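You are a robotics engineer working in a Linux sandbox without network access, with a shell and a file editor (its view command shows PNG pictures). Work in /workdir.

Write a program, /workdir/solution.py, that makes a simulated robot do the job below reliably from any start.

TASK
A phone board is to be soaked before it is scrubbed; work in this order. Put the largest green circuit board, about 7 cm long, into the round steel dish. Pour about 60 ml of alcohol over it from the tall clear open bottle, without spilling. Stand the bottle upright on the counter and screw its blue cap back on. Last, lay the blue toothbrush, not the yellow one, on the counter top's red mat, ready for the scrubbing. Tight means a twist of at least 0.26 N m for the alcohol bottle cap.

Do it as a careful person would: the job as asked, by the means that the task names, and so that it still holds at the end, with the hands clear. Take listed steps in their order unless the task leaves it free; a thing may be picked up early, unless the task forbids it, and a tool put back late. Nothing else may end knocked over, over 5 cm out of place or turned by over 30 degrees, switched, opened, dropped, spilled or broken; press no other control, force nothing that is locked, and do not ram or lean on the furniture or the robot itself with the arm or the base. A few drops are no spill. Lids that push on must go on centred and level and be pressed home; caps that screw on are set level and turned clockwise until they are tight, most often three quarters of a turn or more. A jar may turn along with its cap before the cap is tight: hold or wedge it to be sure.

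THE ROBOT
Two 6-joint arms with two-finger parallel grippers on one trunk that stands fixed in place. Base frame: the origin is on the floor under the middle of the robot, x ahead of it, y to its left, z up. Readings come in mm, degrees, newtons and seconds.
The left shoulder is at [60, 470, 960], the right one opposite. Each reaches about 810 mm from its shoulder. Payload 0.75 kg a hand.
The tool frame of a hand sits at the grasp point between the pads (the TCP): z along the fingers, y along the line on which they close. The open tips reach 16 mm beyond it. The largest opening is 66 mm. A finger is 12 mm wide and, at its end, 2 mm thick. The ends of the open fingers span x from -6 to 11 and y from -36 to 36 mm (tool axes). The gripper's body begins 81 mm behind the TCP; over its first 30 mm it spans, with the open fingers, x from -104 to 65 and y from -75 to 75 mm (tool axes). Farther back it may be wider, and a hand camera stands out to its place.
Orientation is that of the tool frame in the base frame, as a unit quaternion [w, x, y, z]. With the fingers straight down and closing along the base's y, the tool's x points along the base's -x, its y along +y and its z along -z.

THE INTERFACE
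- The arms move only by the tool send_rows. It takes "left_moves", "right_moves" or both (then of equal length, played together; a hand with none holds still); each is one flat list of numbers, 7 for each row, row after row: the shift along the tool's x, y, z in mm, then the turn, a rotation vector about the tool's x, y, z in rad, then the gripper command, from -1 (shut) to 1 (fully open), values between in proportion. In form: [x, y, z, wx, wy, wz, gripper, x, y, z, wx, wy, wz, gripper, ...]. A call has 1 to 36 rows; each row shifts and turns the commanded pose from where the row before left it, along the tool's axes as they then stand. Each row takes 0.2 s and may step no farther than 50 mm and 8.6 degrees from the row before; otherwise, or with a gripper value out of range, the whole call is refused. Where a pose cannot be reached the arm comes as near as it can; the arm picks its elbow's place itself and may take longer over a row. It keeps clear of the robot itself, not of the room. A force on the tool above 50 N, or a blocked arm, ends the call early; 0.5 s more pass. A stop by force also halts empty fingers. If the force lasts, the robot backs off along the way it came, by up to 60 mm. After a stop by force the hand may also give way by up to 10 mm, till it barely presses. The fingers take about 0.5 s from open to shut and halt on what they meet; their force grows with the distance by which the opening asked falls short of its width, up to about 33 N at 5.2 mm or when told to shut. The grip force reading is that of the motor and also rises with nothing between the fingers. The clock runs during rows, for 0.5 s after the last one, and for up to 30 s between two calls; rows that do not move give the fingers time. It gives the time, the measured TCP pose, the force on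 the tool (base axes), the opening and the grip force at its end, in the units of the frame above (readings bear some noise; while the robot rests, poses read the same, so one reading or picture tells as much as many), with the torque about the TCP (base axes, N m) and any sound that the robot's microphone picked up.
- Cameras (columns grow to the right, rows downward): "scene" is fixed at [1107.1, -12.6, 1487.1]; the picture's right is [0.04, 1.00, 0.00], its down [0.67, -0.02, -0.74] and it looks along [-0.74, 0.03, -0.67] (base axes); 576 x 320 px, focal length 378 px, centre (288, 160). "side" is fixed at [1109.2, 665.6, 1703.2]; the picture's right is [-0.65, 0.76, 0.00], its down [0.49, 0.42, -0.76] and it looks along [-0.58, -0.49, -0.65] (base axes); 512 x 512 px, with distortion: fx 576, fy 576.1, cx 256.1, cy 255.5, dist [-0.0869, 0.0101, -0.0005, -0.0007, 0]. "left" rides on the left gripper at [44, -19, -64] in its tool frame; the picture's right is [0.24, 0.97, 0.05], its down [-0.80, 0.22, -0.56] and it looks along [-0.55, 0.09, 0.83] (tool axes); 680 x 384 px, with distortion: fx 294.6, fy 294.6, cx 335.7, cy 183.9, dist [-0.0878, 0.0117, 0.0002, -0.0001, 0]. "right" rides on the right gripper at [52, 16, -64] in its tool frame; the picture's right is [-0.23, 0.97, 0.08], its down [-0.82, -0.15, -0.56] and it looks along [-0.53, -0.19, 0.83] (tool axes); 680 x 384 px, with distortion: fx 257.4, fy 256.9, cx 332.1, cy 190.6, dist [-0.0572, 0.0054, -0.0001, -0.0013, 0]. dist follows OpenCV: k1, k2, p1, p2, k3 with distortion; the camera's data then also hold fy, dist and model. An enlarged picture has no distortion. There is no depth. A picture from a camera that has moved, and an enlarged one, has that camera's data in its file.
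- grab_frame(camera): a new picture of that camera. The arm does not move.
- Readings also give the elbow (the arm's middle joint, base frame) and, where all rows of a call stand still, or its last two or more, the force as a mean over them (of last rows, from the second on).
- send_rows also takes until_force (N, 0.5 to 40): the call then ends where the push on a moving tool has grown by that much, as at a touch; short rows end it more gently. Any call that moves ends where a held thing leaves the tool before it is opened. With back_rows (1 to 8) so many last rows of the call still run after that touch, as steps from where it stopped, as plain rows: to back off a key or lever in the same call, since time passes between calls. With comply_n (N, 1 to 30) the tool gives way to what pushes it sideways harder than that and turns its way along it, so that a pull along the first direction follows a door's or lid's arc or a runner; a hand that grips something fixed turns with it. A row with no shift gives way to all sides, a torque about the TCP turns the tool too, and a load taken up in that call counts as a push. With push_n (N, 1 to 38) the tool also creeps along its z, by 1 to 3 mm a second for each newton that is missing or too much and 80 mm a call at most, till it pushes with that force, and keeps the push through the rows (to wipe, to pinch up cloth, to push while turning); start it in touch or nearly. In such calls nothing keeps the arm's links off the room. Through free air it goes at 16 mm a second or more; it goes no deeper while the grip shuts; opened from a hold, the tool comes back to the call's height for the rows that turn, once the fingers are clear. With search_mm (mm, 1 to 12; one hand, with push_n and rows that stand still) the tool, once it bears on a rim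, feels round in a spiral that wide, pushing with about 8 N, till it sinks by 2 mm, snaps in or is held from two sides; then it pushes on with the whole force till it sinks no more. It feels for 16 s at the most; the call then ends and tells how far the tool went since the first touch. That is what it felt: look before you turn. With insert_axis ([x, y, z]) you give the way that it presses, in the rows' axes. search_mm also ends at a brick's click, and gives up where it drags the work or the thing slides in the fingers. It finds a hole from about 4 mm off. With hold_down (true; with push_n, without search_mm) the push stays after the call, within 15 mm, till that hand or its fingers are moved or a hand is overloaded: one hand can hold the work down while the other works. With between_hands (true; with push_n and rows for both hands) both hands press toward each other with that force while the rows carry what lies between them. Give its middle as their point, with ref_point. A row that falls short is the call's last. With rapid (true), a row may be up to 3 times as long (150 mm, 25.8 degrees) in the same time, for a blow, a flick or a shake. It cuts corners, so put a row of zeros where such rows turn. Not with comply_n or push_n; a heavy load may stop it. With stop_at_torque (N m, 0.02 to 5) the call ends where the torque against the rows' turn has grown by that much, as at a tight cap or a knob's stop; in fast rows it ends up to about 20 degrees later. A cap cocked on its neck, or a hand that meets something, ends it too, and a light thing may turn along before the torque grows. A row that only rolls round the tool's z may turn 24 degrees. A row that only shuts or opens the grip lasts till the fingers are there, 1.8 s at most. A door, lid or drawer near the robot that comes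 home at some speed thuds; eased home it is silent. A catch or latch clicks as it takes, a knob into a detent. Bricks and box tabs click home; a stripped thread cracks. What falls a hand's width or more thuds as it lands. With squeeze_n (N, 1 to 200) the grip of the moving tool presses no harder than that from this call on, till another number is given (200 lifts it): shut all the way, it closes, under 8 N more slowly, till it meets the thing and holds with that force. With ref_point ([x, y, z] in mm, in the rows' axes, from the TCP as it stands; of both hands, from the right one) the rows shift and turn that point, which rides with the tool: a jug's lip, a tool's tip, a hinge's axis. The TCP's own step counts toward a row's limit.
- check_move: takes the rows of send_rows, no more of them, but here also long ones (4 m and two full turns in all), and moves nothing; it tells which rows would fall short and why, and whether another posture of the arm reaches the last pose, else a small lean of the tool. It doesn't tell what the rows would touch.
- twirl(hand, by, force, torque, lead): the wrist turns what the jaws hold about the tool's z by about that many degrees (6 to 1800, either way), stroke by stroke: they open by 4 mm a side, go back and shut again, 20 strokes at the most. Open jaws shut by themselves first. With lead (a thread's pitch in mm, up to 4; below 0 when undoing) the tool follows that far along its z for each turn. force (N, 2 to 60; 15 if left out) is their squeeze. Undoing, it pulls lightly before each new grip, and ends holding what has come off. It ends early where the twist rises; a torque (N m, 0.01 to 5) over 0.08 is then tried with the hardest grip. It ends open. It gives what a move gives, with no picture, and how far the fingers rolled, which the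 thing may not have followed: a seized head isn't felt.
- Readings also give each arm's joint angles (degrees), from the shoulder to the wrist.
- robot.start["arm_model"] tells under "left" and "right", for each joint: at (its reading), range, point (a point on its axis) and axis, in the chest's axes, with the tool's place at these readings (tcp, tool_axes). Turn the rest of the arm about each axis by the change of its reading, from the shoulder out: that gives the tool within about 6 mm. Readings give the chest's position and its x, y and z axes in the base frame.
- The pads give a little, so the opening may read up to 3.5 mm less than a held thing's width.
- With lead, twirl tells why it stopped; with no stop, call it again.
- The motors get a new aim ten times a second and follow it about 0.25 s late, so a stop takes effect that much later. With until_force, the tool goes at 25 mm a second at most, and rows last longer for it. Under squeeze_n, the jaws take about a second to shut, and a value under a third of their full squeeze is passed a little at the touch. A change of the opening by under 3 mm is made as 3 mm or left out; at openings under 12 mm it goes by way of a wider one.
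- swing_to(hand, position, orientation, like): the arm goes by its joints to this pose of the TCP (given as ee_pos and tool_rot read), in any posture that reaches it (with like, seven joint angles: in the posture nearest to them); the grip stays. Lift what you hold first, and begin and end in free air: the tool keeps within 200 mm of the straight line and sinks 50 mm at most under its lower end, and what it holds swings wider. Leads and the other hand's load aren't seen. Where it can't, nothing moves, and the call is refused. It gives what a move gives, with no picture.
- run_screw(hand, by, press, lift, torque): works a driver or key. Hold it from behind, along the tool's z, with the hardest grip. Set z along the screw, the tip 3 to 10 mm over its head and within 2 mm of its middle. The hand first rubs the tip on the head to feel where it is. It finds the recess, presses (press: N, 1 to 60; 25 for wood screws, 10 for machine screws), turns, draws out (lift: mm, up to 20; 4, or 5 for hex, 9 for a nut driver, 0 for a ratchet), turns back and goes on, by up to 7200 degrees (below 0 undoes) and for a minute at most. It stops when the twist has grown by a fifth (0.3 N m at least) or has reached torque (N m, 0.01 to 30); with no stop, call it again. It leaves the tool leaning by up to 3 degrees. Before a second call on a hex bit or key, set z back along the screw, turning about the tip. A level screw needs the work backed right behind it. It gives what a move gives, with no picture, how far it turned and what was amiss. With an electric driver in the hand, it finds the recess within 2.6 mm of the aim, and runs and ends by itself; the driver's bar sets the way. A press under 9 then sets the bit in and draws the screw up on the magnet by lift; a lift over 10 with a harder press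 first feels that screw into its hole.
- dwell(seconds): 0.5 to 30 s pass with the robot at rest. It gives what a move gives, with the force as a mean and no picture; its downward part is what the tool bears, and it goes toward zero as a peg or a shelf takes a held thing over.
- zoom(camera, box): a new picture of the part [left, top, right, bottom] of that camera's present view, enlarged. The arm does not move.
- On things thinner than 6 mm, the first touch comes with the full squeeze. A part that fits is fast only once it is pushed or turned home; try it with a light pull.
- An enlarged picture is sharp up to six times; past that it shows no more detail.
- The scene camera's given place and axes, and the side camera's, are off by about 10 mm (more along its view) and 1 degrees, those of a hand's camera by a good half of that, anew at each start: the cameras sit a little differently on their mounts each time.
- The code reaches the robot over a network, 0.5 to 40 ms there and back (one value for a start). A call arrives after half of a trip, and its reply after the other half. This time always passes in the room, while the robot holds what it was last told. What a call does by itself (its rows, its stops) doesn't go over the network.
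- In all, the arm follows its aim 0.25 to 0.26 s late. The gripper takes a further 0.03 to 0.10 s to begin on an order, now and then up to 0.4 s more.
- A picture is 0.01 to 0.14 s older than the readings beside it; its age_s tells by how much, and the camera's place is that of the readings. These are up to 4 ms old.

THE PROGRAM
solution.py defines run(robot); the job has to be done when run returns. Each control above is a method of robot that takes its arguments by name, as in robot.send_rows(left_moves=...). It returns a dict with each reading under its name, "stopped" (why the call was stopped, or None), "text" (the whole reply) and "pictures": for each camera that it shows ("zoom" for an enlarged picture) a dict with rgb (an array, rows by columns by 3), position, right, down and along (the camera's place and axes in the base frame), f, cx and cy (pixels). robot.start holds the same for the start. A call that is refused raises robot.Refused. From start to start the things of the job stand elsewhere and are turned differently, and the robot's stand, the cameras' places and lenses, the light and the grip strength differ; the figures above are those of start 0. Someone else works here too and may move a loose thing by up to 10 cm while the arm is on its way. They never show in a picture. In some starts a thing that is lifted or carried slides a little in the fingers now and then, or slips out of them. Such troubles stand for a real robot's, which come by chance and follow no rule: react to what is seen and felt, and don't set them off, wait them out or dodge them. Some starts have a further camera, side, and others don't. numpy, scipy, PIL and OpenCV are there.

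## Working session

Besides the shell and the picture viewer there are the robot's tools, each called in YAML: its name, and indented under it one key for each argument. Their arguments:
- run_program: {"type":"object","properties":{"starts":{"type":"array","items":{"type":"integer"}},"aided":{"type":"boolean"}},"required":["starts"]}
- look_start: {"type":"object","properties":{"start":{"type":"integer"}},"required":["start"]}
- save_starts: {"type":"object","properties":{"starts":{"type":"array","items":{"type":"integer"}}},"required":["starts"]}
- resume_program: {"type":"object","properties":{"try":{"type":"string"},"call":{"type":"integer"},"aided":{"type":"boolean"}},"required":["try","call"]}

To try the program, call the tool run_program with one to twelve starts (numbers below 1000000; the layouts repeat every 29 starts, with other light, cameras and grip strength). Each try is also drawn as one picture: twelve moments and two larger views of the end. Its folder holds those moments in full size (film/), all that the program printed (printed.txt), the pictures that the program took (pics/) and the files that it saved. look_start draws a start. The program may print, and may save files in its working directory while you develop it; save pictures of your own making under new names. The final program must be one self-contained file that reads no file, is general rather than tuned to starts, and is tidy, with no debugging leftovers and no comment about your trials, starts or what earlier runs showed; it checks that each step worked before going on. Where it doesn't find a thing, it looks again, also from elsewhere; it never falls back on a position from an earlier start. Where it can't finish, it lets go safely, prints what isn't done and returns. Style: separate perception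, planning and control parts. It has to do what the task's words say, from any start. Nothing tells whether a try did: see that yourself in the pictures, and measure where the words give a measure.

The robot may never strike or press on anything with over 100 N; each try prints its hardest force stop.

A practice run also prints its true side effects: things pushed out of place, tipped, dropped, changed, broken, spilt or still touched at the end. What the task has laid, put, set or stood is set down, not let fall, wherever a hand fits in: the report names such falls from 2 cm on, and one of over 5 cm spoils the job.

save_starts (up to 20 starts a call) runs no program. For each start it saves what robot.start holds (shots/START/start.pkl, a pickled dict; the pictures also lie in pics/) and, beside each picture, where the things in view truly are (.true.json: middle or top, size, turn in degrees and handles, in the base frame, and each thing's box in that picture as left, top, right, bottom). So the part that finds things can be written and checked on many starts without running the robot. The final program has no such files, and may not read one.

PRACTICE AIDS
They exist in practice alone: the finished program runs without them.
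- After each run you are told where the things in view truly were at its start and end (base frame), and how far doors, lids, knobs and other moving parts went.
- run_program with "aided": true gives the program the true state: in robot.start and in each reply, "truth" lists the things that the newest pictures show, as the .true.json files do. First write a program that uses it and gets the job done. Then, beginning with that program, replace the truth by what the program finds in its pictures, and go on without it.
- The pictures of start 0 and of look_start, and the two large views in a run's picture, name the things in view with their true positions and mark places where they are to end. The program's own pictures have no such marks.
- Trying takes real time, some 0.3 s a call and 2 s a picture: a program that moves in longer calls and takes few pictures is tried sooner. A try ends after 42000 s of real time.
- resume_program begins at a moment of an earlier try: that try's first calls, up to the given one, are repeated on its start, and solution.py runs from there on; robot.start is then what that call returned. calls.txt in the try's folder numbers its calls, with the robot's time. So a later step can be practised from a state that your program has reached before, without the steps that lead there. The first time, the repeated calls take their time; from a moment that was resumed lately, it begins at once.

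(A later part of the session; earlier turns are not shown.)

```bash
cd /workdir && cat src/30_detect.py
```

```text
# ======================================================================================
# Perception: finding the things
# ======================================================================================
# A thing's frame has its origin in the middle of its underside, z up and x along its length.

BOARD_HALF_WIDTH, BOARD_THICKNESS, SHIELD_HEIGHT = 21.2, 0.9, 2.2
# The bright shield frame that stands on the board, as one line.
SHIELD = np.array([(-19.3, -4.5), (-25.3, -3.9), (-24.7, 17.5), (32.3, 15.9), (31.1, -3.9),
                   (5.7, -3.8), (4.8, -15.6), (-20, -15.5), (-19.3, -4.5), (-9.4, -5), (-9, 16.8)])
DISH_RADIUS, DISH_HEIGHT, DISH_FLOOR = 49.0, 42.0, 4.0
CAP_RADIUS, CAP_HEIGHT = 15.0, 16.0
BOTTLE_RADIUS, BOTTLE_HEIGHT, BOTTLE_WALL, NECK_RADIUS = 28.8, 148.0, 0.8, 11.8
BOTTLE_PROFILE = ([0, 96, 100, 105, 110, 120, 125, 128, 148],
                  [28.8, 28.8, 28.2, 26.3, 23, 16, 12.9, 11.9, 11.8])
LOW_STRIPE, TOP_STRIPE, NECK_RING, RING_RADIUS = (30.9, 35.1), (86.4, 90.5), (130.9, 132.6), 14.4
MAT_THICKNESS = 2.0
BRUSH_PROFILE = ([-92, -85, -68, -55, -30, 0, 60, 80, 92], [2, 6, 6, 3.2, 3.5, 7, 6.5, 4, 1.5])


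def band(u, v, *limits):
    """Mask of the rings between successive pairs of radii."""
    return np.searchsorted(limits, np.hypot(u, v), side="right") % 2 == 1


def slab(u, v, half_length, half_width):
    return (np.abs(u) < half_length) & (np.abs(v) < half_width)


def brush_shape(u, v, margin):
    return slab(u, v, 92 + margin, np.interp(u, *BRUSH_PROFILE) + margin)


def board_shape(u, v, margin):
    """The board is a rectangle with two corners of one long side cut out."""
    return (slab(u + 1.5, v, 25 + margin, BOARD_HALF_WIDTH + margin)
            | slab(u - 1.5, v - 8, 32.5 + margin, 13.3 + margin))


def shield_points(step):
    """Points along the board's shield frame, and its direction at each."""
    shares = [np.arange(step / 2, norm(b - a), step) for a, b in zip(SHIELD, SHIELD[1:])]
    ways = np.repeat(unit(np.diff(SHIELD, axis=0)), [len(s) for s in shares], axis=0)
    starts = np.repeat(SHIELD[:-1], [len(s) for s in shares], axis=0)
    return starts + np.concatenate(shares)[:, None] * ways, ways


def pattern(name, u, v):
    """How a thing looks from above: layers of (height, cue, where it shows, where it doesn't)."""
    if name == "cap":
        return [(CAP_HEIGHT, "blue", band(u, v, 0, 14), band(u, v, 17, 26))]
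    if name == "dish":
        return [(DISH_HEIGHT, "edge", band(u, v, 47.5, 50), band(u, v, 42, 45, 53, 56))]
    if name == "bottle":
        return [(np.mean(TOP_STRIPE), "blue", band(u, v, 27.5, 30.5), band(u, v, 19, 23, 35, 39)),
                (np.mean(NECK_RING), "blue", band(u, v, 12, 15), band(u, v, 0, 8, 19, 22))]
    if name == "board":
        return [(2, "circuit", board_shape(u, v, 0), board_shape(u, v, 12) & ~board_shape(u, v, 2))]
    if name == "shield":
        aside = cKDTree(shield_points(0.5)[0]).query(np.stack([u, v], -1), distance_upper_bound=4)[0]
        return [(SHIELD_HEIGHT, "dark", (aside > 1.6) & (aside < 3.2) & board_shape(u, v, -1),
                 aside < 0.7)]
    if name == "brush":
        return [(6, "blue", brush_shape(u, v, -0.5) & (u > -62),
                 brush_shape(u, v, 9) & ~brush_shape(u, v, 1.5))]
    return [(MAT_THICKNESS, "red", slab(u, v, 108, 52), slab(u, v, 120, 64) & ~slab(u, v, 110, 54))]


def arcs(eye, radius, z, inward, side=0):
    """Edge points of a level circle, each with a step along it and a step to its inner side.

    A side of 1 keeps the part that faces the eye, and -1 the part that faces away.
    """
    outward = circle(1, 0, max(48, int(2 * radius)))
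    points = radius * outward + z * UP
    keep = side * ((eye - points) * outward).sum(1) >= 0
    return np.stack([points, np.cross(UP, outward), inward[0] * outward + inward[1] * UP], 1)[keep]


def sides(xs, half_widths, z):
    """Edge points, as from arcs, of the two long sides of a flat thing."""
    return np.array([[[x, side * half, z], [1, 0, 0], [0, -side, 0]]
                     for x, half in zip(xs, half_widths) for side in (1, -1)])


def disc_outline(eye, radius, bottom, top):
    near, far = (bottom, top) if eye[2] > top else (top, bottom)
    return np.vstack([arcs(eye, radius, near, (-1, 0), 1), arcs(eye, radius, far, (-1, 0), -1)])


def outline(name, eye):
    """The edges of a thing as seen from an eye in its frame, and the cue that rises inward."""
    if name == "cap":
        return "blueness", disc_outline(eye, CAP_RADIUS, 0, CAP_HEIGHT - 0.5)
    if name == "cap top":
        return "blueness", arcs(eye, CAP_RADIUS, CAP_HEIGHT - 0.5, (-1, 0), -1)
    if name == "dish":
        return "dark", arcs(eye, DISH_RADIUS, DISH_HEIGHT, (0, 0))
    if name == "neck":
        return "blueness", disc_outline(eye, RING_RADIUS, *NECK_RING)
    if name == "bottle":
        ring = disc_outline(eye, RING_RADIUS, *NECK_RING)
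        if eye[2] < TOP_STRIPE[1]:
            share = (TOP_STRIPE[1] + 2 - eye[2]) / (NECK_RING[0] - eye[2])
            ring = ring[norm((eye + share * (ring[:, 0] - eye))[:, :2]) > BOTTLE_RADIUS]
        return "blueness", np.vstack([
            arcs(eye, BOTTLE_RADIUS, LOW_STRIPE[0], (0, 1), 1),
            arcs(eye, BOTTLE_RADIUS, LOW_STRIPE[1], (0, -1), 1),
            arcs(eye, BOTTLE_RADIUS, TOP_STRIPE[0], (0, 1), 1),
            arcs(eye, BOTTLE_RADIUS, TOP_STRIPE[1], (0, -1), int(eye[2] < TOP_STRIPE[1])), ring])
    if name == "board":
        points, ways = (np.insert(part, 2, z, axis=1)
                        for part, z in zip(shield_points(5), (SHIELD_HEIGHT, 0)))
        frame = [np.stack([points + 0.7 * away, ways, away], 1)
                 for away in (np.cross(UP, ways), np.cross(ways, UP))]
        return "dark", np.vstack([*frame, sides(range(-21, 22, 3), [BOARD_HALF_WIDTH] * 15, 1)])
    xs = np.arange(-56, 84, 4)
    return "blueness", sides(xs, np.interp(xs, *BRUSH_PROFILE), 5)


def grid(low, high, step):
    """Level grid of (x, y) over a rectangle."""
    return np.stack(np.meshgrid(*(np.arange(a, b, step) for a, b in zip(low, high)),
                                indexing="ij"), -1)


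def overhead(views, cue, cells, z):
    """A cue's mean over the views on a level plane, as if seen from above, and where it is seen."""
    points = np.insert(cells.astype(float), 2, z, axis=-1)
    total, count = np.zeros((2, *cells.shape[:2]), np.float32)
    for view in views:
        values = view.sample(cue, view.project(points))
        total += np.nan_to_num(values)
        count += np.isfinite(values)
    return total / np.maximum(count, 1), count > 0


def search(name, views, z, low, high, yaws, step=2.0):
    """Where a thing that stands at height z best matches its pattern: (frame, score)."""
    reach = {"shield": 42, "brush": 104, "mat": 136}.get(name, 60)
    cells = grid(np.subtract(low, reach), np.add(high, reach), step)
    offsets = grid([-reach] * 2, [reach + 1] * 2, step)
    maps = [np.dstack(overhead(views, cue, cells, z + height))
            for height, cue, *_ in pattern(name, *offsets.T)]

    def mean_under(mask, seen, unseen):
        total, share = cv2.filter2D(seen.astype(np.float32), -1, mask / mask.sum()).T
        return ((total + 0.3 * unseen * (1 - share)) / (0.3 + 0.7 * share)).T

    best = (None, -np.inf)
    inner = np.s_[int(reach / step):-int(reach / step)]
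    for yaw in yaws:
        u, v = np.moveaxis(offsets @ rot("z", yaw)[:2, :2], -1, 0)
        score = np.sum([mean_under(on, seen, 0) - mean_under(off, seen, 1)
                        for seen, (*_, on, off) in zip(maps, pattern(name, u, v))], 0)[inner, inner]
        top = np.unravel_index(score.argmax(), score.shape)
        if score[top] > best[1]:
            best = pose(rot("z", yaw), [*cells[inner, inner][top], z]), score[top]
    return best


def trace_edges(name, view, frame, reach):
    """Look for a thing's edges within reach (mm) of where its frame puts them.

    Returns the edge points that were found, their pixels, the edges' normals in the picture
    and the number of points that were in sight.
    """
    cue, edges = outline(name, apply(inverse(frame), view.eye))
    pixels, along, inward = (view.project(apply(frame, edges[:, 0] + 0.1 * step))
                             for step in (0, edges[:, 1], edges[:, 2]))
    normals = unit((along - pixels) @ [[0, 1], [-1, 0]])
    sense = np.sign(((inward - pixels) * normals).sum(1, keepdims=True))
    blur = max(1.0, view.focal[0] / 600)
    span = max(reach * view.focal[0] / norm(view.eye - frame[:3, 3]), 2 * blur)
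    steps = np.linspace(-span, span, 41)
    ahead, behind = (view.sample(cue, pixels[:, None] + (steps + s)[:, None] * normals[:, None])
                     for s in (blur, -blur))
    rise = np.where(sense == 0, np.abs(ahead - behind), sense * (ahead - behind))
    in_sight = np.isfinite(rise).all(1)
    peak = (np.nan_to_num(rise) * (1 - 0.4 * (steps / span) ** 2)).argmax(1)
    around = np.take_along_axis(rise, np.clip(peak[:, None] + [-1, 0, 1], 0, 40), 1)
    found = np.isfinite(around).all(1) & (around[:, 1] > 0.07) & (peak % 40 > 0)
    return (edges[found, 0], (pixels + steps[peak, None] * normals)[found], normals[found],
            np.sum(in_sight | found))


def fit_outline(name, views, frame, doubt, reaches=(4, 2.5, 1.5), axes=np.eye(3)):
    """Move a thing's frame until its edges lie on those in the views.

    doubt tells how far the frame may be off along and about the given axes.
    Returns the new frame and the share of the edge points in sight that bear it out.
    """
    middle = apply(frame, [0, 0, 75 if name == "bottle" else 0])
    change, start = np.zeros(6), frame

    def moved(change):
        shift, turn = (change * doubt).reshape(2, 3) @ axes.T
        return pose(from_rotvec(turn), middle + shift) @ shifted(start, -middle)

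    def misses(change, traces):
        frame = moved(change)
        return np.concatenate([
            ((view.project(apply(frame, points)) - pixels) * normals).sum(1)
            / (0.4 + view.focal[0] * (0.001 + 0.3 / norm(view.eye - middle)))
            for view, (points, pixels, normals, _) in zip(views, traces)] + [change])

    for reach in reaches:
        traces = [trace_edges(name, view, moved(change), reach) for view in views]
        fit = least_squares(misses, change, args=(traces,), loss="cauchy", max_nfev=12)
        change = fit.x
    in_sight = max(sum(trace[3] for trace in traces), 24)
    return moved(change), np.sum(np.abs(fit.fun[:-6]) < 2) / in_sight


# How well a thing's pattern and its outline have to match.
LEAST_MATCH = {"board": (0.5, 0), "dish": (0.12, 0.75), "bottle": (0.35, 0.45),
               "cap": (0.5, 0.45), "brush": (0.45, 0.6), "mat": (0.5, 0)}
WORKSPACE = ((230, -560), (720, 540))


def locate(name, views, counter, near=None, reach=130, height_doubt=0.0):
    """The frame of a thing on the counter, near a place or anywhere; None if it isn't seen."""
    low, high = WORKSPACE if near is None else (near[:2] - reach, near[:2] + reach)
    yaws = {"board": range(0, 360, 6), "brush": range(0, 360, 3), "mat": range(0, 180, 3)}
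    frame, score = search(name, views, counter, low, high, yaws.get(name, [0]))
    support = 1.0
    if name not in ("mat", "board"):
        doubt = [2, 2, height_doubt, 0, 0, 4 * (name == "brush")]
        frame, support = fit_outline(name, views, frame, doubt)
    note("locate", name, len(views), score, support, frame[:3, 3], heading(frame[:3, 0]))
    return frame if np.all(np.greater((score, support), LEAST_MATCH[name])) else None


def confirm(name, views, frame):
    """The refined frame of a thing that is still about where it was; otherwise None."""
    found, spare, reaches = frame, np.inf, (7, 3.5, 1.5)
    window = frame[2, 3], frame[:2, 3] - 16, frame[:2, 3] + 16
    if name == "board":
        found, score = search("shield", views, *window, range(0, 360, 3), 1.0)
        spare, reaches = score - 0.15, (2.5, 1.5)
    elif name == "cap":
        found, score = search("cap", views, *window, [heading(frame[:3, 0])])
        spare = score - 0.35
    doubt = [3, 3, 2 * (name in ("board", "bottle")), 0, 0, 4 * (name in ("board", "brush"))]
    found, support = fit_outline(name, views, found, doubt, reaches)
    note("confirm", name, spare, support, (found - frame)[:3, 3], apart(found, frame)[1], views[-1])
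    return found if spare > 0 and support > 0.5 else None


def centre_on_neck(view, bottle):
    """The bottle's frame, moved to where a close view shows its neck ring."""
    found, support = fit_outline("neck", [view], bottle, [3, 3, 0, 0, 0, 0], (7, 3.5, 1.5))
    note("neck", support, (found - bottle)[:3, 3], view)
    return found if support > 0.4 else bottle


def cap_rise(view, cap):
    """How far the neck has pushed the cap up between the fingers; infinite if it is gone."""
    found, support = fit_outline("cap top", [view], cap, [0.5, 0.5, 4, 0, 0, 0], (6, 3, 1.5))
    note("rise", support, (found - cap)[:3, 3], view)
    return found[2, 3] - cap[2, 3] if support > 0.4 else np.inf


def in_fingers(name, views, frame, tool):
    """The frame of the held cap or bottle, which may have slid or swung; None if unsure."""
    guesses, doubt = [(0, 0)], [3, 2, 3, 0, 0, 0]
    if name == "bottle":
        guesses, doubt = itertools.product((0, 7, 14, 21, -7), (0, -8, 8)), [5, 1, 5, 0.7, 6, 0.7]
    _, support = fit_outline(name, views, frame, np.multiply(doubt, 0.02), [1.5], tool[:3, :3])
    fits = [(support + 0.05, support, frame)] if name == "bottle" else []
    for slide, swing in guesses:
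        guess = tool @ pose(rot("y", swing)) @ inverse(tool) @ frame @ pose(None, -slide * UP)
        found, support = fit_outline(name, views, guess, doubt, (6, 3, 1.5), tool[:3, :3])
        fits.append((support - min(0.02 * sum(apart(found, frame)), 0.12), support, found))
    _, support, found = max(fits, key=lambda fit: fit[0])
    note("fingers", name, support, (inverse(tool) @ (found - frame) @ [0, 0, 70 * (name == "bottle"), 1])[:3], to_rotvec(found[:3, :3] @ frame[:3, :3].T) @ tool[:3, :3], views[-1])
    return found if support > 0.55 else None


def disc_share(view, cue, middle, radius):
    """A cue's mean on a level disc, of which a third at least has to be in sight."""
    cells = grid([-radius] * 2, [radius + 1] * 2, 1)
    values, seen = (layer[norm(cells) < radius]
                    for layer in overhead([view], cue, cells + middle[:2], middle[2]))
    note("share", cue, values.sum() / max(seen.sum(), len(seen) / 3), view)
    return values.sum() / max(seen.sum(), len(seen) / 3)


def board_in_dish(view, dish):
    """Whether the dish's smooth floor shows the board's many small parts."""
    return disc_share(view, "edge", apply(dish, DISH_FLOOR * UP), 22) > 0.5


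def cap_on_neck(view, cap):
    """Whether the cap's full blue top shows, not just the neck's blue ring."""
    return disc_share(view, "blue", apply(cap, CAP_HEIGHT * UP), 9) > 0.75


def mat_share(view, brush):
    """How much of the ground in sight round the brush's frame is the mat; NaN if too little shows."""
    cells = grid([-102, -22], [103, 23], 2)
    around = cells[~brush_shape(*np.moveaxis(cells, -1, 0), 9)]
    red = view.sample("red", view.project(apply(brush, np.insert(around, 2, 0, axis=1)))[None])
    note("red", np.nansum(red) / max(np.isfinite(red).sum(), 1), np.isfinite(red).sum())
    return np.nanmean(red) if np.isfinite(red).sum() > 80 else np.nan


def rough_counter_height(points):
    """The counter lies just under the level at which most feature points gather."""
    levels = np.arange(650, 900, 0.5)
    crowd = np.exp(-0.5 * ((points[:, 2:] - levels) / 2.5) ** 2).sum(0)
    return levels[crowd.argmax()] - 4


class Ground:
    """Map of the counter: where it is bare, and where other things stand on it."""

    STEP = 4.0
    LOW, HIGH = np.array([200, -680]), np.array([820, 680])

    def __init__(self, views, counter, things):
        cells = grid(self.LOW, self.HIGH, self.STEP)
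        cover, seen = overhead(views, "cover", cells, counter)
        bare = seen & (cover < 0.4)
        bare |= ~ndimage.binary_opening(~bare, iterations=2, border_value=1)
        labels = ndimage.label(ndimage.binary_opening(bare, iterations=5))[0]
        bare = labels == np.bincount(labels.ravel(), labels.ravel() > 0).argmax()
        others = ~bare & (np.cumsum(bare, 0) > 0)
        for name, frame in things.items():
            u, v = np.moveaxis((cells - frame[:2, 3]) @ frame[:2, :2], -1, 0)
            others &= ~{"mat": slab(u, v, 114, 80), "brush": slab(u, v, 98, 12),
                        "dish": band(u, v, 0, 92), "bottle": band(u, v, 0, 70),
                        "board": band(u, v, 0, 50), "cap": band(u, v, 0, 35)}[name]
        others = ndimage.binary_opening(others, iterations=3)
        top = cv2.fillConvexPoly(np.zeros(bare.shape, np.uint8),
                                 cv2.convexHull(cv2.findNonZero(bare.astype(np.uint8))), 1) > 0
        u, v = np.moveaxis((cells - things["mat"][:2, 3]) @ things["mat"][:2, :2], -1, 0)
        depth = ndimage.distance_transform_edt
        self.bare_radius = self.STEP * depth(top & ~others & ~slab(u, v, 112, 56))
        self.clutter_distance = self.STEP * (depth(~others) - depth(others))

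    def read(self, layer, points):
        cells = (np.atleast_2d(points)[:, :2] - self.LOW) / self.STEP
        return ndimage.map_coordinates(layer, cells.T, order=1, mode="nearest")


@dataclass
class Scene:
    """What is known of the counter and the things of the job."""

    counter: float = None
    ground: Ground = None
    things: dict = field(default_factory=dict)

    def on_counter(self, name):
        return name in self.things and self.things[name][2, 3] < self.counter + 15


def read_scene(views, points):
    """The counter and the things on it, from calibrated views and their feature points."""
    rough = rough_counter_height(points)
    found = {name: locate(name, views, rough, height_doubt=5) for name in LEAST_MATCH}
    things = {name: frame for name, frame in found.items() if frame is not None}
    if "mat" not in things or len(things) < 4:
        raise Trouble(f"not found: {', '.join(sorted(found.keys() - things.keys()))}")
    counter = np.median([things[name][2, 3] for name in things.keys() - {"mat", "board"}])
    for frame in things.values():
        frame[2, 3] = counter
    return Scene(counter, Ground(views, counter, things), things)
```

```bash
cd /workdir && cat src/10_base.py src/20_view.py
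```

```text
"""Soak a phone board: board into the dish, alcohol over it, cap on, brush on the mat.

The file has five parts: arm models, perception, planning, control and the job itself.
Lengths are in mm, angles in degrees and poses are 4 x 4 matrices in the base frame.
"""
import itertools
from contextlib import suppress
from dataclasses import dataclass, field, replace
from functools import cached_property, lru_cache

import cv2
import numpy as np
from scipy import ndimage, sparse
from scipy.optimize import brentq, least_squares
from scipy.sparse.csgraph import connected_components
from scipy.spatial import cKDTree
from scipy.spatial.transform import Rotation

HANDS = ("left", "right")
UP = np.array([0.0, 0.0, 1.0])


class Trouble(Exception):
    """A step went wrong and may be tried again."""


# ======================================================================================
# Geometry and arm models
# ======================================================================================

def rot(axis, degrees):
    """Rotation about the x, y or z axis."""
    c, s = np.cos(np.radians(degrees)), np.sin(np.radians(degrees))
    if axis == "x":
        return np.array([[1, 0, 0], [0, c, -s], [0, s, c]])
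    if axis == "y":
        return np.array([[c, 0, s], [0, 1, 0], [-s, 0, c]])
    return np.array([[c, -s, 0], [s, c, 0], [0, 0, 1]])


def from_rotvec(degrees):
    return cv2.Rodrigues(np.radians(np.asarray(degrees, float)))[0]


def to_rotvec(matrix):
    return Rotation.from_matrix(matrix).as_rotvec(degrees=True)


def pose(turn=None, place=(0, 0, 0)):
    result = np.eye(4)
    if turn is not None:
        result[:3, :3] = turn
    result[:3, 3] = place
    return result


def inverse(frame):
    return pose(frame[:3, :3].T, -frame[:3, :3].T @ frame[:3, 3])


def apply(frame, points):
    return np.asarray(points, float) @ frame[:3, :3].T + frame[:3, 3]


def shifted(frame, shift):
    return pose(frame[:3, :3], frame[:3, 3] + shift)


def norm(vectors):
    return np.linalg.norm(vectors, axis=-1)


def unit(vectors):
    return vectors / np.maximum(norm(vectors), 1e-9)[..., None]


def heading(vector):
    return np.degrees(np.arctan2(vector[1], vector[0]))


def wrap(degrees):
    return (degrees + 180) % 360 - 180


def apart(a, b):
    """Distance and angle between two poses."""
    return norm(a[:3, 3] - b[:3, 3]), norm(to_rotvec(a[:3, :3] @ b[:3, :3].T))


def lean_of(frame):
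    """How far a frame's z is from upright."""
    return np.degrees(np.arccos(np.clip(frame[2, 2], -1, 1)))


def levelled(frame, z):
    """A frame set upright, the shortest way, at a height."""
    turn = from_rotvec(lean_of(frame) * unit(np.cross(frame[:3, 2], UP)))
    return pose(turn @ frame[:3, :3], [*frame[:2, 3], z])


def between(a, b, mm, degrees):
    """Evenly spaced poses after a, up to and including b."""
    distance, angle = apart(a, b)
    count = int(max(distance / mm, angle / degrees)) + 1
    turn = to_rotvec(b[:3, :3] @ a[:3, :3].T)
    return [pose(from_rotvec(turn * f) @ a[:3, :3], a[:3, 3] + f * (b[:3, 3] - a[:3, 3]))
            for f in np.arange(1, count + 1) / count]


class ArmModel:
    """Kinematics of one arm. With errors of zero it gives the pose as the motors read it.

    The errors are: joint offsets (6), joint sag per N m (4), the camera's shift and turn
    on its bracket (6), the shoulder's shift (3) and tilt (2), and link lengths (2).
    """

    ERROR_SIZES = np.r_[1, 0.6, 0.6, 3, 3, 3, 0.04, 0.12, 0.15, 0.15, 4, 4, 7, 0.4, 0.4, 0.4,
                        1.5, 1.5, 1.5, 0.1, 0.1, 0.7, 0.7]
    MOVING = [0, 1, 3, 4, 5, 6]
    TOOL_AXES = rot("y", 90)

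    def __init__(self, start, hand, errors=None):
        model = start["arm_model"][hand]
        points = np.array(model["point"])[self.MOVING]
        upper = points[2] - points[1]
        errors = np.zeros(len(self.ERROR_SIZES)) if errors is None else errors
        self.mirror = np.sign(model["axis"][0][2])
        self.limits = np.array(model["range"])[self.MOVING]
        self.crank = np.degrees(np.arccos(unit(upper)[2])) - model["at"][1]
        self.upper = norm(upper) + errors[21]
        self.fore = norm(points[4] - points[2]) + errors[22]
        self.hand = norm(model["tcp"] - points[4])
        self.shoulder = points[1] + np.round(start["chest position"]) + errors[16:19]
        self.tilt = from_rotvec([*errors[19:21], 0])
        self.offset = errors[:6]
        self.sag = np.r_[0, errors[6:10], 0]
        tool = pose(Rotation.from_matrix(np.transpose(model["tool_axes"])).as_matrix(),
                    model["tcp"] + np.round(start["chest position"]))
        self.mount = (inverse(tool) @ picture_pose(start["pictures"][hand])
                      @ pose(from_rotvec(errors[13:16]), errors[10:13]))

    def torques(self, q, load=0.0):
        """Gravity's torque on each joint in N m, with a load in N at the TCP."""
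        upper, fore = np.sin(np.radians([q[1] + self.crank, q[1] + q[2]]))
        wrist = rot("y", q[1] + q[2] - 90) @ rot("x", self.mirror * q[3])
        hand = np.cross(wrist @ rot("y", q[4])[:, 0], -(0.75 + 0.2 * load) * UP)
        elbow = hand[1] + (3.8 + 0.3 * load) * fore
        return np.array([0, elbow + (6.1 + 0.3 * load) * upper, elbow,
                         self.mirror * hand @ wrist[:, 0], hand @ wrist[:, 1], 0])

    def _drift(self, q):
        """How far each joint truly stands from its reading."""
        return self.offset + self.sag * self.torques(q)

    def links(self, q):
        """Elbow, wrist and tool pose at joint readings q."""
        q = q + self._drift(q)
        plane = self.tilt @ rot("z", self.mirror * q[0])
        elbow = self.shoulder + self.upper * plane @ rot("y", q[1] + self.crank)[:, 2]
        fore = plane @ rot("y", q[1] + q[2] - 90)
        wrist = elbow + self.fore * fore[:, 0]
        turn = (fore @ rot("x", self.mirror * q[3]) @ rot("y", q[4])
                @ rot("x", self.mirror * q[5]) @ self.TOOL_AXES)
        return elbow, wrist, pose(turn, wrist + self.hand * turn[:, 2])

    def tool(self, q):
        return self.links(q)[2]

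    def camera(self, q):
        return self.tool(q) @ self.mount

    def postures(self, tool):
        """The joint readings (two wrist postures) that put the tool at this pose."""
        wrist = self.tilt.T @ (tool[:3, 3] - self.hand * tool[:3, 2] - self.shoulder)
        reach = norm(wrist)
        if not 100 < reach < self.upper + self.fore:
            return []
        a, b = self.upper, self.fore
        bend = np.degrees(np.arccos((reach ** 2 - a * a - b * b) / (2 * a * b)))
        lean = np.degrees(np.arccos(wrist[2] / reach)
                          - np.arccos((a * a + reach ** 2 - b * b) / (2 * a * reach)))
        fore = self.tilt @ rot("z", heading(wrist)) @ rot("y", lean + bend - 90)
        rest = fore.T @ tool[:3, :3] @ self.TOOL_AXES.T
        found = []
        for sign in (1, -1):
            roll = heading([-sign * rest[2, 0], sign * rest[1, 0]])
            pitch = sign * np.degrees(np.arccos(np.clip(rest[0, 0], -1, 1)))
            twist = heading([sign * rest[0, 2], sign * rest[0, 1]])
            q = np.array([self.mirror * heading(wrist), lean - self.crank, bend + self.crank,
                          self.mirror * roll, pitch, self.mirror * twist])
            found.append(q - self._drift(q - self.offset))
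        return found

    def slack(self, q):
        """Degrees left to the nearest joint limit; a nearly straight elbow counts as one."""
        return min(np.min(q - self.limits[:, 0]), np.min(self.limits[:, 1] - q), q[2] - 26)

    def solve(self, tool, near):
        """The allowed posture for this pose that is nearest to another, or None."""
        allowed = [q for q in self.postures(tool) if self.slack(q) > 2]
        return min(allowed, key=lambda q: np.abs(q - near).sum(), default=None)


def picture_pose(picture):
    axes = np.transpose([picture["right"], picture["down"], picture["along"]])
    return pose(Rotation.from_matrix(axes).as_matrix(), picture["position"])


def pointing(azimuth, dip, roll=0.0):
    """Tool orientation: fingers toward an azimuth, dipped below level, rolled about z."""
    return rot("z", azimuth) @ rot("y", 90 + dip) @ rot("z", roll)


def circle(radius, z, count=48):
    angles = np.linspace(0, 2 * np.pi, count, endpoint=False)
    return np.c_[radius * np.cos(angles), radius * np.sin(angles), np.full(count, z)]


def box(xs, ys, zs):
    return np.array(list(itertools.product(xs, ys, zs)), float)


def wire(corners, step):
    """Points along the twelve edges of a box or wedge, at most a step apart."""
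    edges = [(corners[i], corners[i | bit]) for i in range(8) for bit in (1, 2, 4) if not i & bit]
    return np.vstack([np.linspace(a, b, int(norm(b - a) / step) + 2) for a, b in edges])


def finger_parts(gap):
    """The two wedge-shaped fingers in the tool frame."""
    wedge = np.vstack([box((-3, 9), (0, 2.5), [16]), box((-22, 22), (5, 26), [-40])])
    return [(wedge + [0, gap / 2, 0]) * [1, side, 1] for side in (1, -1)]


def body_parts(gap, camera):
    """Finger roots, rail, motor, bracket and camera of a hand, as boxes in the tool frame."""
    root = box((-22, 22), (gap / 2 + 5, gap / 2 + 30), (-73, -40))
    return [root, root * [1, -1, 1], box((-28, 28), (-78, 78), (-97, -73)),
            box((-38, 30), (-32, 32), (-200, -97)), box((-106, -35), (-25, 25), (-138, -93)),
            box((-10, 17), (-13, 13), (-26, -2)) + camera]


# ======================================================================================
# Perception: pictures and self-calibration
# ======================================================================================

class View:
    """A picture with the pose of its camera."""

    def __init__(self, picture, frame, hand=None, q=None, gap=0.0):
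        self.rgb = picture["rgb"]
        self.size = np.array(self.rgb.shape[1::-1])
        self.focal = np.array([picture["f"], picture.get("fy", picture["f"])])
        self.centre = np.array([picture["cx"], picture["cy"]]) - 0.5
        self.dist = np.array(picture.get("dist", np.zeros(5)), float)
        self.frame = frame
        self.hand, self.q, self.gap = hand, q, gap
        self.blockers = []

    @property
    def eye(self):
        return self.frame[:3, 3]

    def project(self, points):
        """Pixels of base-frame points; far outside the picture for those out of sight."""
        local = (np.asarray(points, float) - self.eye) @ self.frame[:3, :3]
        depth = np.maximum(local[..., 2], 1e-3)
        x, y = local[..., 0] / depth, local[..., 1] / depth
        k1, k2, p1, p2, k3 = self.dist[:5]
        r2 = np.minimum(x * x + y * y, 6)
        radial = 1 + r2 * (k1 + r2 * (k2 + r2 * k3))
        bent = np.stack([x * radial + 2 * p1 * x * y + p2 * (r2 + 2 * x * x),
                         y * radial + 2 * p2 * x * y + p1 * (r2 + 2 * y * y)], -1)
        return np.where(r2[..., None] < 6, bent * self.focal + self.centre, -1e4)

    def slopes(self, pixels):
        """Undistorted (x / z, y / z) of pixels."""
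        matrix = np.r_[np.c_[np.diag(self.focal), self.centre], [[0, 0, 1]]]
        pixels = np.asarray(pixels, float)
        flat = cv2.undistortPointsIter(pixels.reshape(-1, 1, 2), matrix, self.dist, None, None,
                                       (cv2.TERM_CRITERIA_COUNT, 12, 0))
        return flat.reshape(pixels.shape)

    @cached_property
    def hidden(self):
        """Mask of the pixels that the blockers (hands and what they hold) cover."""
        mask = np.zeros(self.rgb.shape[:2], np.uint8)
        for points in self.blockers:
            pixels = self.project(points)
            pixels = pixels[pixels[:, 0] > -1e4].astype(np.int32)
            if len(pixels) > 2:
                cv2.fillConvexPoly(mask, cv2.convexHull(pixels), 1)
        reach = 2 * int(0.018 * self.focal[0]) + 1
        return cv2.dilate(mask, np.ones((reach, reach), np.uint8)) > 0

    @cached_property
    def white(self):
        """The log colour of the light greys in the picture."""
        shown = np.log(self.rgb[~self.hidden][::7] + 10.0)
        greys = shown[(np.ptp(shown, axis=1) < 0.35) & (shown.max(1) < np.log(262))]
        greys = greys if len(greys) > 50 else np.full((1, 3), np.log(200))
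        light = greys.mean(1)
        return np.median(greys[light > np.percentile(light, 90) - 0.35], axis=0)

    def sample(self, cue, pixels):
        """A cue's values at a grid of pixels; NaN where nothing is seen."""
        if not pixels.size:
            return np.zeros(pixels.shape[:2])
        return cv2.remap(cue_picture(self, cue), pixels.astype(np.float32), None, cv2.INTER_LINEAR,
                         borderValue=np.nan)


@lru_cache(maxsize=26)
def cue_picture(view, cue):
    """A picture of one quality, free of colour cast and exposure; NaN where hidden."""
    logs = np.log(cv2.GaussianBlur(view.rgb.astype(np.float32), (0, 0), 0.6) + 10)
    r, g, b = cv2.split(logs - view.white.astype(np.float32))
    dark, scale = -(r + g + b) / 3, float(np.sqrt(view.focal[0] / 280))

    def edge():
        slope = np.hypot(*np.gradient(cv2.GaussianBlur(dark, (0, 0), 0.7 * scale)))
        return ramp(slope * scale, 0.015, 0.05)

    def cover():
        return np.max([ramp(dark, 0.3, 0.5), ramp(np.ptp([r, g, b], axis=0), 0.12, 0.2), edge()], 0)

    picture = {"dark": lambda: dark, "edge": edge, "cover": cover,
               "blueness": lambda: np.minimum(b - r, 2 * (b - g)),
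               "blue": lambda: ramp(np.minimum(b - r, 2 * (b - g)), 0.1, 0.4),
               "red": lambda: ramp(r - g - 0.3 * np.maximum(g - b, 0), 0.27, 0.42),
               "circuit": lambda: cover() * ramp(g - np.maximum(r, b), -0.3, -0.15)}[cue]()
    return np.where(view.hidden, np.float32("nan"), picture)


def ramp(values, low, high):
    return np.clip((values - low) / (high - low), 0, 1)


def match_features(views):
    """Features seen in several views, as (view index, feature index, slopes) arrays."""
    sift = cv2.SIFT_create(1500, contrastThreshold=0.012, enable_precise_upscale=True)
    slopes, codes = [], []
    for view in views:
        keys, code = sift.detectAndCompute(cv2.cvtColor(view.rgb, cv2.COLOR_RGB2GRAY), None)
        slopes.append(view.slopes([key.pt for key in keys]) if keys else np.zeros((0, 2)))
        codes.append(np.sqrt(code / code.sum(1, keepdims=True)) if keys else None)
    first = np.cumsum([0] + [len(s) for s in slopes])
    links = [np.zeros((0, 2), int)]
    for i, j in itertools.combinations(range(len(views)), 2):
        if min(len(slopes[i]), len(slopes[j])) < 15:
            continue
        distance = 2 - 2 * codes[i] @ codes[j].T
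        best = distance.argmin(1)
        two = np.partition(distance, 1, axis=1)
        a = np.flatnonzero((two[:, 0] < 0.62 * two[:, 1])
                           & (distance.argmin(0)[best] == np.arange(len(best))))
        b = best[a]
        across = unit(np.cross(views[j].eye - views[i].eye,
                               np.c_[slopes[i][a], np.ones(len(a))] @ views[i].frame[:3, :3].T))
        other = unit(np.c_[slopes[j][b], np.ones(len(b))] @ views[j].frame[:3, :3].T)
        likely = np.abs((across * other).sum(1)) < 0.2
        likely &= norm(slopes[i][a] - slopes[j][b]) > 0.01
        a, b = a[likely], b[likely]
        if len(a) < 15:
            continue
        _, good = cv2.findEssentialMat(slopes[i][a], slopes[j][b], np.eye(3), cv2.USAC_ACCURATE,
                                       0.999, 0.003)
        if good is not None and good.sum() >= 14:
            links.append(np.c_[a + first[i], b + first[j]][good[:, 0] > 0])
    links = np.vstack(links)
    graph = sparse.coo_matrix((np.ones(len(links)), links.T), shape=(first[-1],) * 2)
    track = connected_components(graph, directed=False)[1]
    owner = np.repeat(np.arange(len(views)), np.diff(first))
    count = np.bincount(track)
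    distinct = np.bincount(np.unique(np.c_[track, owner], axis=0)[:, 0])
    keep = ((count >= 2) & (count == distinct))[track]
    return owner[keep], np.unique(track[keep], return_inverse=True)[1], np.vstack(slopes)[keep]


def sum_by(index, values):
    total = np.zeros((index.max() + 1,) + values.shape[1:])
    np.add.at(total, index, values)
    return total


def triangulate(frames, track, slopes):
    """Where the sight lines of each track meet; frames holds one camera pose a sighting."""
    rays = unit(np.einsum("nij,nj->ni", frames[:, :3, :3], np.c_[slopes, np.ones(len(slopes))]))
    across = np.eye(3) - rays[:, :, None] * rays[:, None]
    eyes = frames[:, :3, 3]
    pull = np.einsum("nij,nj->ni", across, eyes) + 1e-4 * (eyes + 500 * rays)
    return np.linalg.solve(sum_by(track, across + 1e-4 * np.eye(3)),
                           sum_by(track, pull)[..., None])[..., 0]


def calibrate(start, views):
    """Find both arms' errors by bundle adjustment of their cameras' pictures.

    Returns the true arm models, the well-fixed feature points and the median miss in pixels.
    """
    owner, track, slopes = match_features(views)
    if len(owner) < 300:
        raise Trouble("the hand cameras see too little to calibrate the arms")
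    sizes = ArmModel.ERROR_SIZES
    side = np.array([HANDS.index(view.hand) for view in views])

    def cameras(errors):
        models = [ArmModel(start, hand, e) for hand, e in zip(HANDS, errors)]
        return np.array([models[s].camera(view.q) for s, view in zip(side, views)])

    errors = np.zeros((2, len(sizes)))
    frames = cameras(errors)
    effect = np.zeros((len(views), 6, 2, len(sizes)))
    for k, step in enumerate(0.01 * np.eye(len(sizes))):
        moved = cameras(errors + step)
        turn = np.radians(to_rotvec(moved[:, :3, :3] @ frames[:, :3, :3].transpose(0, 2, 1)))
        effect[np.arange(len(views)), :, side, k] = 100 * np.c_[(moved - frames)[:, :3, 3], turn]
    effect = effect.reshape(len(views), 6, -1)[owner]
    prior = np.diag(np.tile(sizes ** -2.0, 2))
    focal = np.array([view.focal[0] for view in views])[owner, None]

    for tolerance in np.maximum(30 * 0.72 ** np.arange(22), 0.6):
        if tolerance > 1.5:
            points = triangulate(frames[owner], track, slopes)
        back = frames[owner, :3, :3].transpose(0, 2, 1)
        sight = points[track] - frames[owner, :3, 3]
        local = np.einsum("nij,nj->ni", back, sight)
        depth = np.maximum(local[:, 2:], 60)
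        miss = (local[:, :2] / depth - slopes) * focal
        weight = (local[:, 2] > 60) / (1 + (norm(miss) / tolerance) ** 2) / tolerance ** 2
        by_point = (focal / depth)[..., None] * (
            back[:, :2] - (local[:, :2] / depth)[..., None] * back[:, 2:])
        by_error = np.concatenate([-by_point, np.cross(by_point, sight[:, None])], 2) @ effect
        point_t = weight[:, None, None] * by_point.transpose(0, 2, 1)
        error_t = weight[:, None, None] * by_error.transpose(0, 2, 1)
        spread = np.linalg.inv(sum_by(track, point_t @ by_point) + 1e-6 * np.eye(3))
        pull = sum_by(track, point_t @ miss[..., None])
        mixed = sum_by(track, error_t @ by_point)
        normal = (np.tensordot(error_t, by_error, ([0, 2], [0, 1]))
                  - np.tensordot(mixed @ spread, mixed, ([0, 2], [0, 2])))
        slope = (error_t @ miss[..., None]).sum(0) - (mixed @ spread @ pull).sum(0)
        step = -np.linalg.solve(normal + prior, slope + prior @ errors.reshape(-1, 1))
        errors += step.reshape(2, -1)
        points -= np.clip(spread @ (pull + mixed.transpose(0, 2, 1) @ step), -60, 60)[..., 0]
        frames = cameras(errors)

    sure = (np.bincount(track, norm(miss) < 1) >= 3) & (np.einsum("nii->n", spread) < 25)
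    models = {hand: ArmModel(start, hand, e) for hand, e in zip(HANDS, errors)}
    return models, points[sure], float(np.median(norm(miss)))
```

```bash
cd /workdir && cat dev/k1.py dev/k2.py dev/hook.py dev/x1.py dev/lv.py dev/build.sh dev/sum2.py dev/l1.py; ls runs | tail -30; df -h . | tail -1
```

```text
exec(open('dev/st.py').read())
D=[]
for d in sorted(glob.glob('runs/03[789]_start*')):
    try: N,V=notes(d[5:]); L,R,S,P=state(d[5:],'pour_alcohol')
    except Exception: continue
    q={}; first=True; own=[]
    for n in N:
        if n[0]=='sent': q[n[2]]=n[4]
        if n[0]=='level': z=n[2]; A=L if z.hand=='right' else R; held=inverse(A.model.tool(q[A.hand]))@n[3]; lev=(z,A.model.tool(q[A.hand]),held,own[-1])
        if n[0]=='fingers' and n[2]=='bottle': own.append(n[-1])
        if n[0]=='confirm' and n[2]=='bottle' and not own: B0=None
        if n[0]=='confirm' and n[2]=='dish' and own: pre=(n[-1],A.model.tool(q[A.hand]),own[-1])
        if n[0]=='top': top=(A.model.tool(q[A.hand]),n[3],lev,pre)
        if n[0]=='true tilt': tt=n[2]
        if n[0]=='POURED': po=n
        if n[0]=='tilts':
            seen=po[4]
            if d.endswith('038_start136') and first: seen=65
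            if d.endswith('038_start130'): seen=None
            if seen is not None and (seen>76 or seen==65):
                dl=min(np.arange(-5,5,.05),key=lambda x:abs(volume_after(po[2],n[2]+x,11)-seen))
                D.append((d[7:8]+d[14:],top,top[1]+dl,tt))
            first=False
pickle.dump([(a,(t[0],t[1],(t[2][0].__dict__,t[2][1],t[2][2],t[2][3].__dict__),(t[3][0].__dict__,t[3][1],t[3][2].__dict__)),b,c) for a,t,b,c in D],open('tmp/tilts.pkl','wb'))
exec(open('dev/st.py').read())
def mv(d): v=View.__new__(View); v.__dict__=d; return v
E=[]
for name,(T,used,(z,Tz,held,oz),(p,Tp,op)),imp,tt in pickle.load(open('tmp/tilts.pkl','rb')):
    z,oz,p,op=map(mv,(z,oz,p,op)); r=[]; s=[]
    for vs,Tv in (([z],Tz),([z,oz],Tz),([p],Tp),([p,op],Tp)):
        F,sup=fit_outline('bottle',vs,Tv@held,[5,5,5,1,4,1],(7,4,2,1.5),Tv[:3,:3]); r.append(lean_of(T@inverse(Tv)@F)-imp); s.append(sup)
    E.append([used-imp,tt-imp,*r]); print(name,np.array(E[-1]).round(1),np.array(s))
E=np.array(E); print(np.median(E,0),E.std(0))


import pickle as _pk, os as _os, traceback as _tb, time as _time
np.set_printoptions(precision=1,suppress=True,linewidth=190,legacy='1.25')
_N=[]; _F=open('notes.txt','w'); _S=int(_os.getcwd().split('start')[-1].split('_')[0]) if 'start' in _os.getcwd() else 0
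def _fmt(x):
    if isinstance(x,View): return f'V{x.n}'
    if isinstance(x,(float,np.floating)): return f'{x:.2f}'
    if isinstance(x,np.ndarray) and x.shape==(4,4): return str(x[:3,3])
    if isinstance(x,dict): return str(x.get('stopped'))+' | '+' / '.join(l for l in x['text'].split('\n') if not l.startswith(('left','right','chest','truth')))[:500]
    return str(x) if not callable(x) and not isinstance(x,(Job,Arm)) else ''
_X={}
def note(tag,*a):
    if tag=='view':
        v=a[0]; v.n=len(_rec.log); _N.append((tag,v.n,v)); return
    _N.append((tag,len(_rec.log),*[('V',x.n) if isinstance(x,View) else x for x in a if not callable(x) and not isinstance(x,(Job,Arm,dict))]))
    if tag!='sent': print(len(_rec.log),_rec.t,tag,*map(_fmt,a),file=_F,flush=True)
    if tag=='step': _save(a[1],a[0])
    if tag in _X: _X[tag](*a)
def _save(job,name):
    if job.scene.ground is None: return
    d=dict(call=len(_rec.log),arms=[{k:(v.__dict__ if isinstance(v,ArmModel) else v) for k,v in a.__dict__.items() if k not in('robot','other','reply')} for a in job.arms],scene=(job.scene.counter,job.scene.ground.__dict__,job.scene.things),job={k:v for k,v in job.__dict__.items() if k not in('robot','arms','left','right','scene','plan')})
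    _pk.dump(d,open(f'state_{name}.pkl','wb'))
class _Rec:
    def __init__(s,r): s._r=r; s.log=[]; s.start=r.start; s.Refused=r.Refused; s.t=0
    def __getattr__(s,n):
        f=getattr(s._r,n)
        def g(**k):
            try: r=f(**k)
            except s.Refused as e:
                s.log.append((n,k,str(e))); raise
            s.t=r.get('t',s.t); s.log.append((n,k,{**r,'pictures':None,'wall':_time.time()})); return r
        return g
_run=run
def run(robot):
    global _rec
    _rec=_Rec(robot)
    try: _run(_rec)
    except Exception: print(_tb.format_exc(),file=_F,flush=True); print(_tb.format_exc()[-120:])
    finally:
        _pk.dump((_rec.start,_rec.log),open('log.pkl','wb'))
        _pk.dump([(*n[:2],{k:v for k,v in n[2].__dict__.items() if k not in('cues','hidden')}) if n[0]=='view' else n for n in _N],open('notes.pkl','wb'))
def _T(arm): return {o['name']:o for o in arm.reply.get('truth') or []}
def _top(tilt,t,arm):
    b=_T(arm).get('alcohol bottle')
    if b: note('true tilt',b['tilt'],b['foot_top_z'],b['centre'],apply(arm.load,74*UP))
def _poured(*a): _N.append(('tilts',0,a[-1]()))
def _rel(a,b):
    def f(*x):
        T=_T(x[-1])
        if a in T and b in T: note('true',np.subtract(T[a]['centre'],T[b]['centre']),T[a]['tilt'],T[b]['tilt'])
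    return f
_c=_rel('alcohol bottle cap','alcohol bottle')
_X.update(top=_top,POURED=_poured,hooked=_c,regrip=_c,seated=_c,turned=_c,lowered=_rel('donor board','steel wash dish'))
import pickle,sys,glob,json
for _f in sorted(glob.glob('/workdir/src/[1-6]*.py')): exec(compile(open(_f).read(),_f,'exec'))
np.set_printoptions(precision=2,suppress=True,linewidth=190,legacy='1.25')
def loadviews(run):
    out=[]
    for d in pickle.load(open(f'/workdir/runs/{run}/views.pkl','rb')):
        v=View(d,d['frame'],d['hand'],d['q'],d['gap']); v.name=d['name']; v.d=d; out.append(v)
    return out
def circ(c,r,R=np.eye(3),n=90):
    a=np.linspace(0,2*np.pi,n,endpoint=False); return np.array(c)+np.c_[r*np.cos(a),r*np.sin(a),0*a]@R.T
def dots(im,px,col=(255,0,0),s=1,r=0):
    for p in np.reshape(px,(-1,2)):
        if np.all(np.abs(p)<5000): cv2.circle(im,tuple(np.round((p+.5)*s-.5).astype(int).tolist()),r,col,-1)
def big(v,s): return cv2.resize(v.rgb if hasattr(v,'rgb') else v,None,fx=s,fy=s,interpolation=cv2.INTER_CUBIC if s>=1 else cv2.INTER_AREA)
def show(ims,cols=2,name='m'):
    H=max(i.shape[0] for i in ims); W=max(i.shape[1] for i in ims); rows=(len(ims)+cols-1)//cols
    M=np.zeros((rows*H,cols*W,3),np.uint8)
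    for k,i in enumerate(ims):
        if i.ndim==2: i=np.dstack([i]*3)
        M[(k//cols)*H:(k//cols)*H+i.shape[0],(k%cols)*W:(k%cols)*W+i.shape[1]]=i
    cv2.imwrite(f'/workdir/tmp/{name}.png',M[...,::-1])
def logviews(run,errs=None):
    st,log=pickle.load(open(f'/workdir/runs/{run}/log.pkl','rb')); e=np.load(f'/workdir/runs/{errs or run}/err.npy'); out=[]
    for n,k,r in log:
        if n in('grab_frame','zoom') and k['camera'] in HANDS:
            h=k['camera']; p=r['pictures'][h if n=='grab_frame' else 'zoom']; N=ArmModel(st,h); M=ArmModel(st,h,e[HANDS.index(h)])
            q=min(N.postures(picture_pose(p)@inverse(N.mount)),key=lambda x:abs(x-last[h]).sum()); out.append(View(p,M.camera(q),h,q,gaps[h]))
        elif not isinstance(r,str):
            for h in HANDS:
                if h+'_joint angles' in r: last[h]=np.array(r[h+'_joint angles'])[ArmModel.MOVING]; gaps[h]=r[h+'_finger_gap']
    return st,out
last={}; gaps={}
NAMES=dict(board='donor board',dish='steel wash dish',bottle='alcohol bottle',cap='alcohol bottle cap',brush='old toothbrush',mat='red heat mat')
def calviews(run):
    st,V=logviews(run); e=np.load(f'/workdir/runs/{run}/err.npy'); M={h:ArmModel(st,h,x) for h,x in zip(HANDS,e)}
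    for v in V: v.blockers=[apply(M[v.hand].tool(v.q),wire(p,6)) for p in finger_parts(v.gap)+body_parts(v.gap,0)[:2]]
    T={o['name']:o for o in st['truth']}
    return V,T,M
def note(*a): pass
def notes(run):
    N=pickle.load(open(glob.glob(f'/workdir/runs/{run}')[0]+'/notes.pkl','rb')); V={}
    for n in N:
        if n[0]=='view': v=View.__new__(View); v.__dict__=n[2]; V[n[1]]=v
    return [(n[0],n[1],*[V[x[1]] if isinstance(x,tuple) and x[:1]==('V',) else x for x in n[2:]]) for n in N if n[0]!='view'],V
def picviews(run):
    from PIL import Image
    d=glob.glob(f'/workdir/runs/{run}')[0]; S=pickle.load(open(d+'/state_put_board_in_dish.pkl','rb')); out=[]
    def mk(x): m=ArmModel.__new__(ArmModel); m.__dict__=x; return m
    for f in sorted(glob.glob(d+'/pics/*.png')):
        h=f[:-4].split('_')[-1]
        if h not in HANDS or '/000_' in f: continue
        p=json.load(open(f[:-3]+'json')); p['rgb']=np.array(Image.open(f).convert('RGB')); a=S['arms'][HANDS.index(h)]; N,M=mk(a['nominal']),mk(a['model'])
        q=N.postures(picture_pose(p)@inverse(N.mount))[0]; v=View(p,M.camera(q),h,q,66); v.blockers=[apply(M.tool(q),wire(x,6)) for x in finger_parts(66)+body_parts(66,0)[:2]]; out.append(v)
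    return out,S
cd /workdir; cat src/*.py dev/hook.py dev/x1.py "$@" > solution.py; python -c "import ast;ast.parse(open('/workdir/solution.py').read())"
import glob,sys,re
for d in sorted(glob.glob(f'runs/{sys.argv[1]}_start*')):
    L=[l.split() for l in open(d+'/notes.txt')]; L=[l for l in L if len(l)>2]; out=[]
    P=[l for l in L if l[2]=='POURED']
    if P: out.append(P[0][3][:-3]+''.join(f'>{l[4][:-3]}/{l[5].split(".")[0]}' for l in P))
    out.append('walls '+','.join(l[7] for l in L if l[2]=='wall'))
    out.append('hooks %d'%sum(l[2]=='hooked' for l in L))
    for i,l in enumerate(L):
        if l[2]=='turned': out.append(f'{l[3]} {l[4][:-3]} '+','.join(x[-2] for x in L[i-4:i] if x[2:4]==['roll','1']))
    print(d[14:],' | '.join(out))
exec(open('/workdir/dev/lv.py').read())
ims=[]
def note(tag,*a):
    if tag!='wall': return
    print(name,np.array(a[:-1]),end=' '); logs,ins,fall,tint,sc=a[-1]()
    im=np.clip(np.exp(logs-np.median(logs[200:300],axis=(0,1)))*120,0,255); im[~ins]*=.4
    g=lambda x:np.dstack([np.clip(128+128*x,0,255)*ins]*3)
    parts=[im]+([g(fall/.2),g(tint/.04)] if FULL else [])+[np.zeros((len(sc),40,3))]
    for r,s in enumerate(sc): parts[-1][r,:int(max(s,0)*25)]=255
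    im=np.hstack(parts).astype(np.uint8); im[sc.argmax(),90:110]=(255,0,0); im=im[::-1].copy(); cv2.putText(im,f'{name} {a[2]:.1f}',(2,374),0,.45,(255,255,0)); ims.append(im)
FULL=int(sys.argv[1])
for a in sys.argv[2:]:
    for d in sorted(glob.glob('runs/'+a)):
        if d.endswith('007_start22'): L=[(k,v,v.d['B']) for k,v in enumerate(loadviews(d[5:])) if v.name=='level'][::2]
        else: L=[(n[2].n,n[2],n[3]) for n in notes(d[5:])[0] if n[0]=='level']
        for k,v,B in L: name=f'{d[14:]}:{k}'; print(volume_seen(v,B))
show(ims,3 if FULL else 8)
037_start118
037_start119
037_start120
037_start121
037_start122
037_start123
037_start125
037_start127
037_start128
037_start131
038_start120
038_start125
038_start130
038_start131
038_start132
038_start133
038_start134
038_start135
038_start136
038_start137
039_start124
039_start125
039_start131
039_start138
039_start139
039_start140
039_start141
039_start142
039_start143
039_start144
/dev/vda        252G  7.0G   75G   9% /
```

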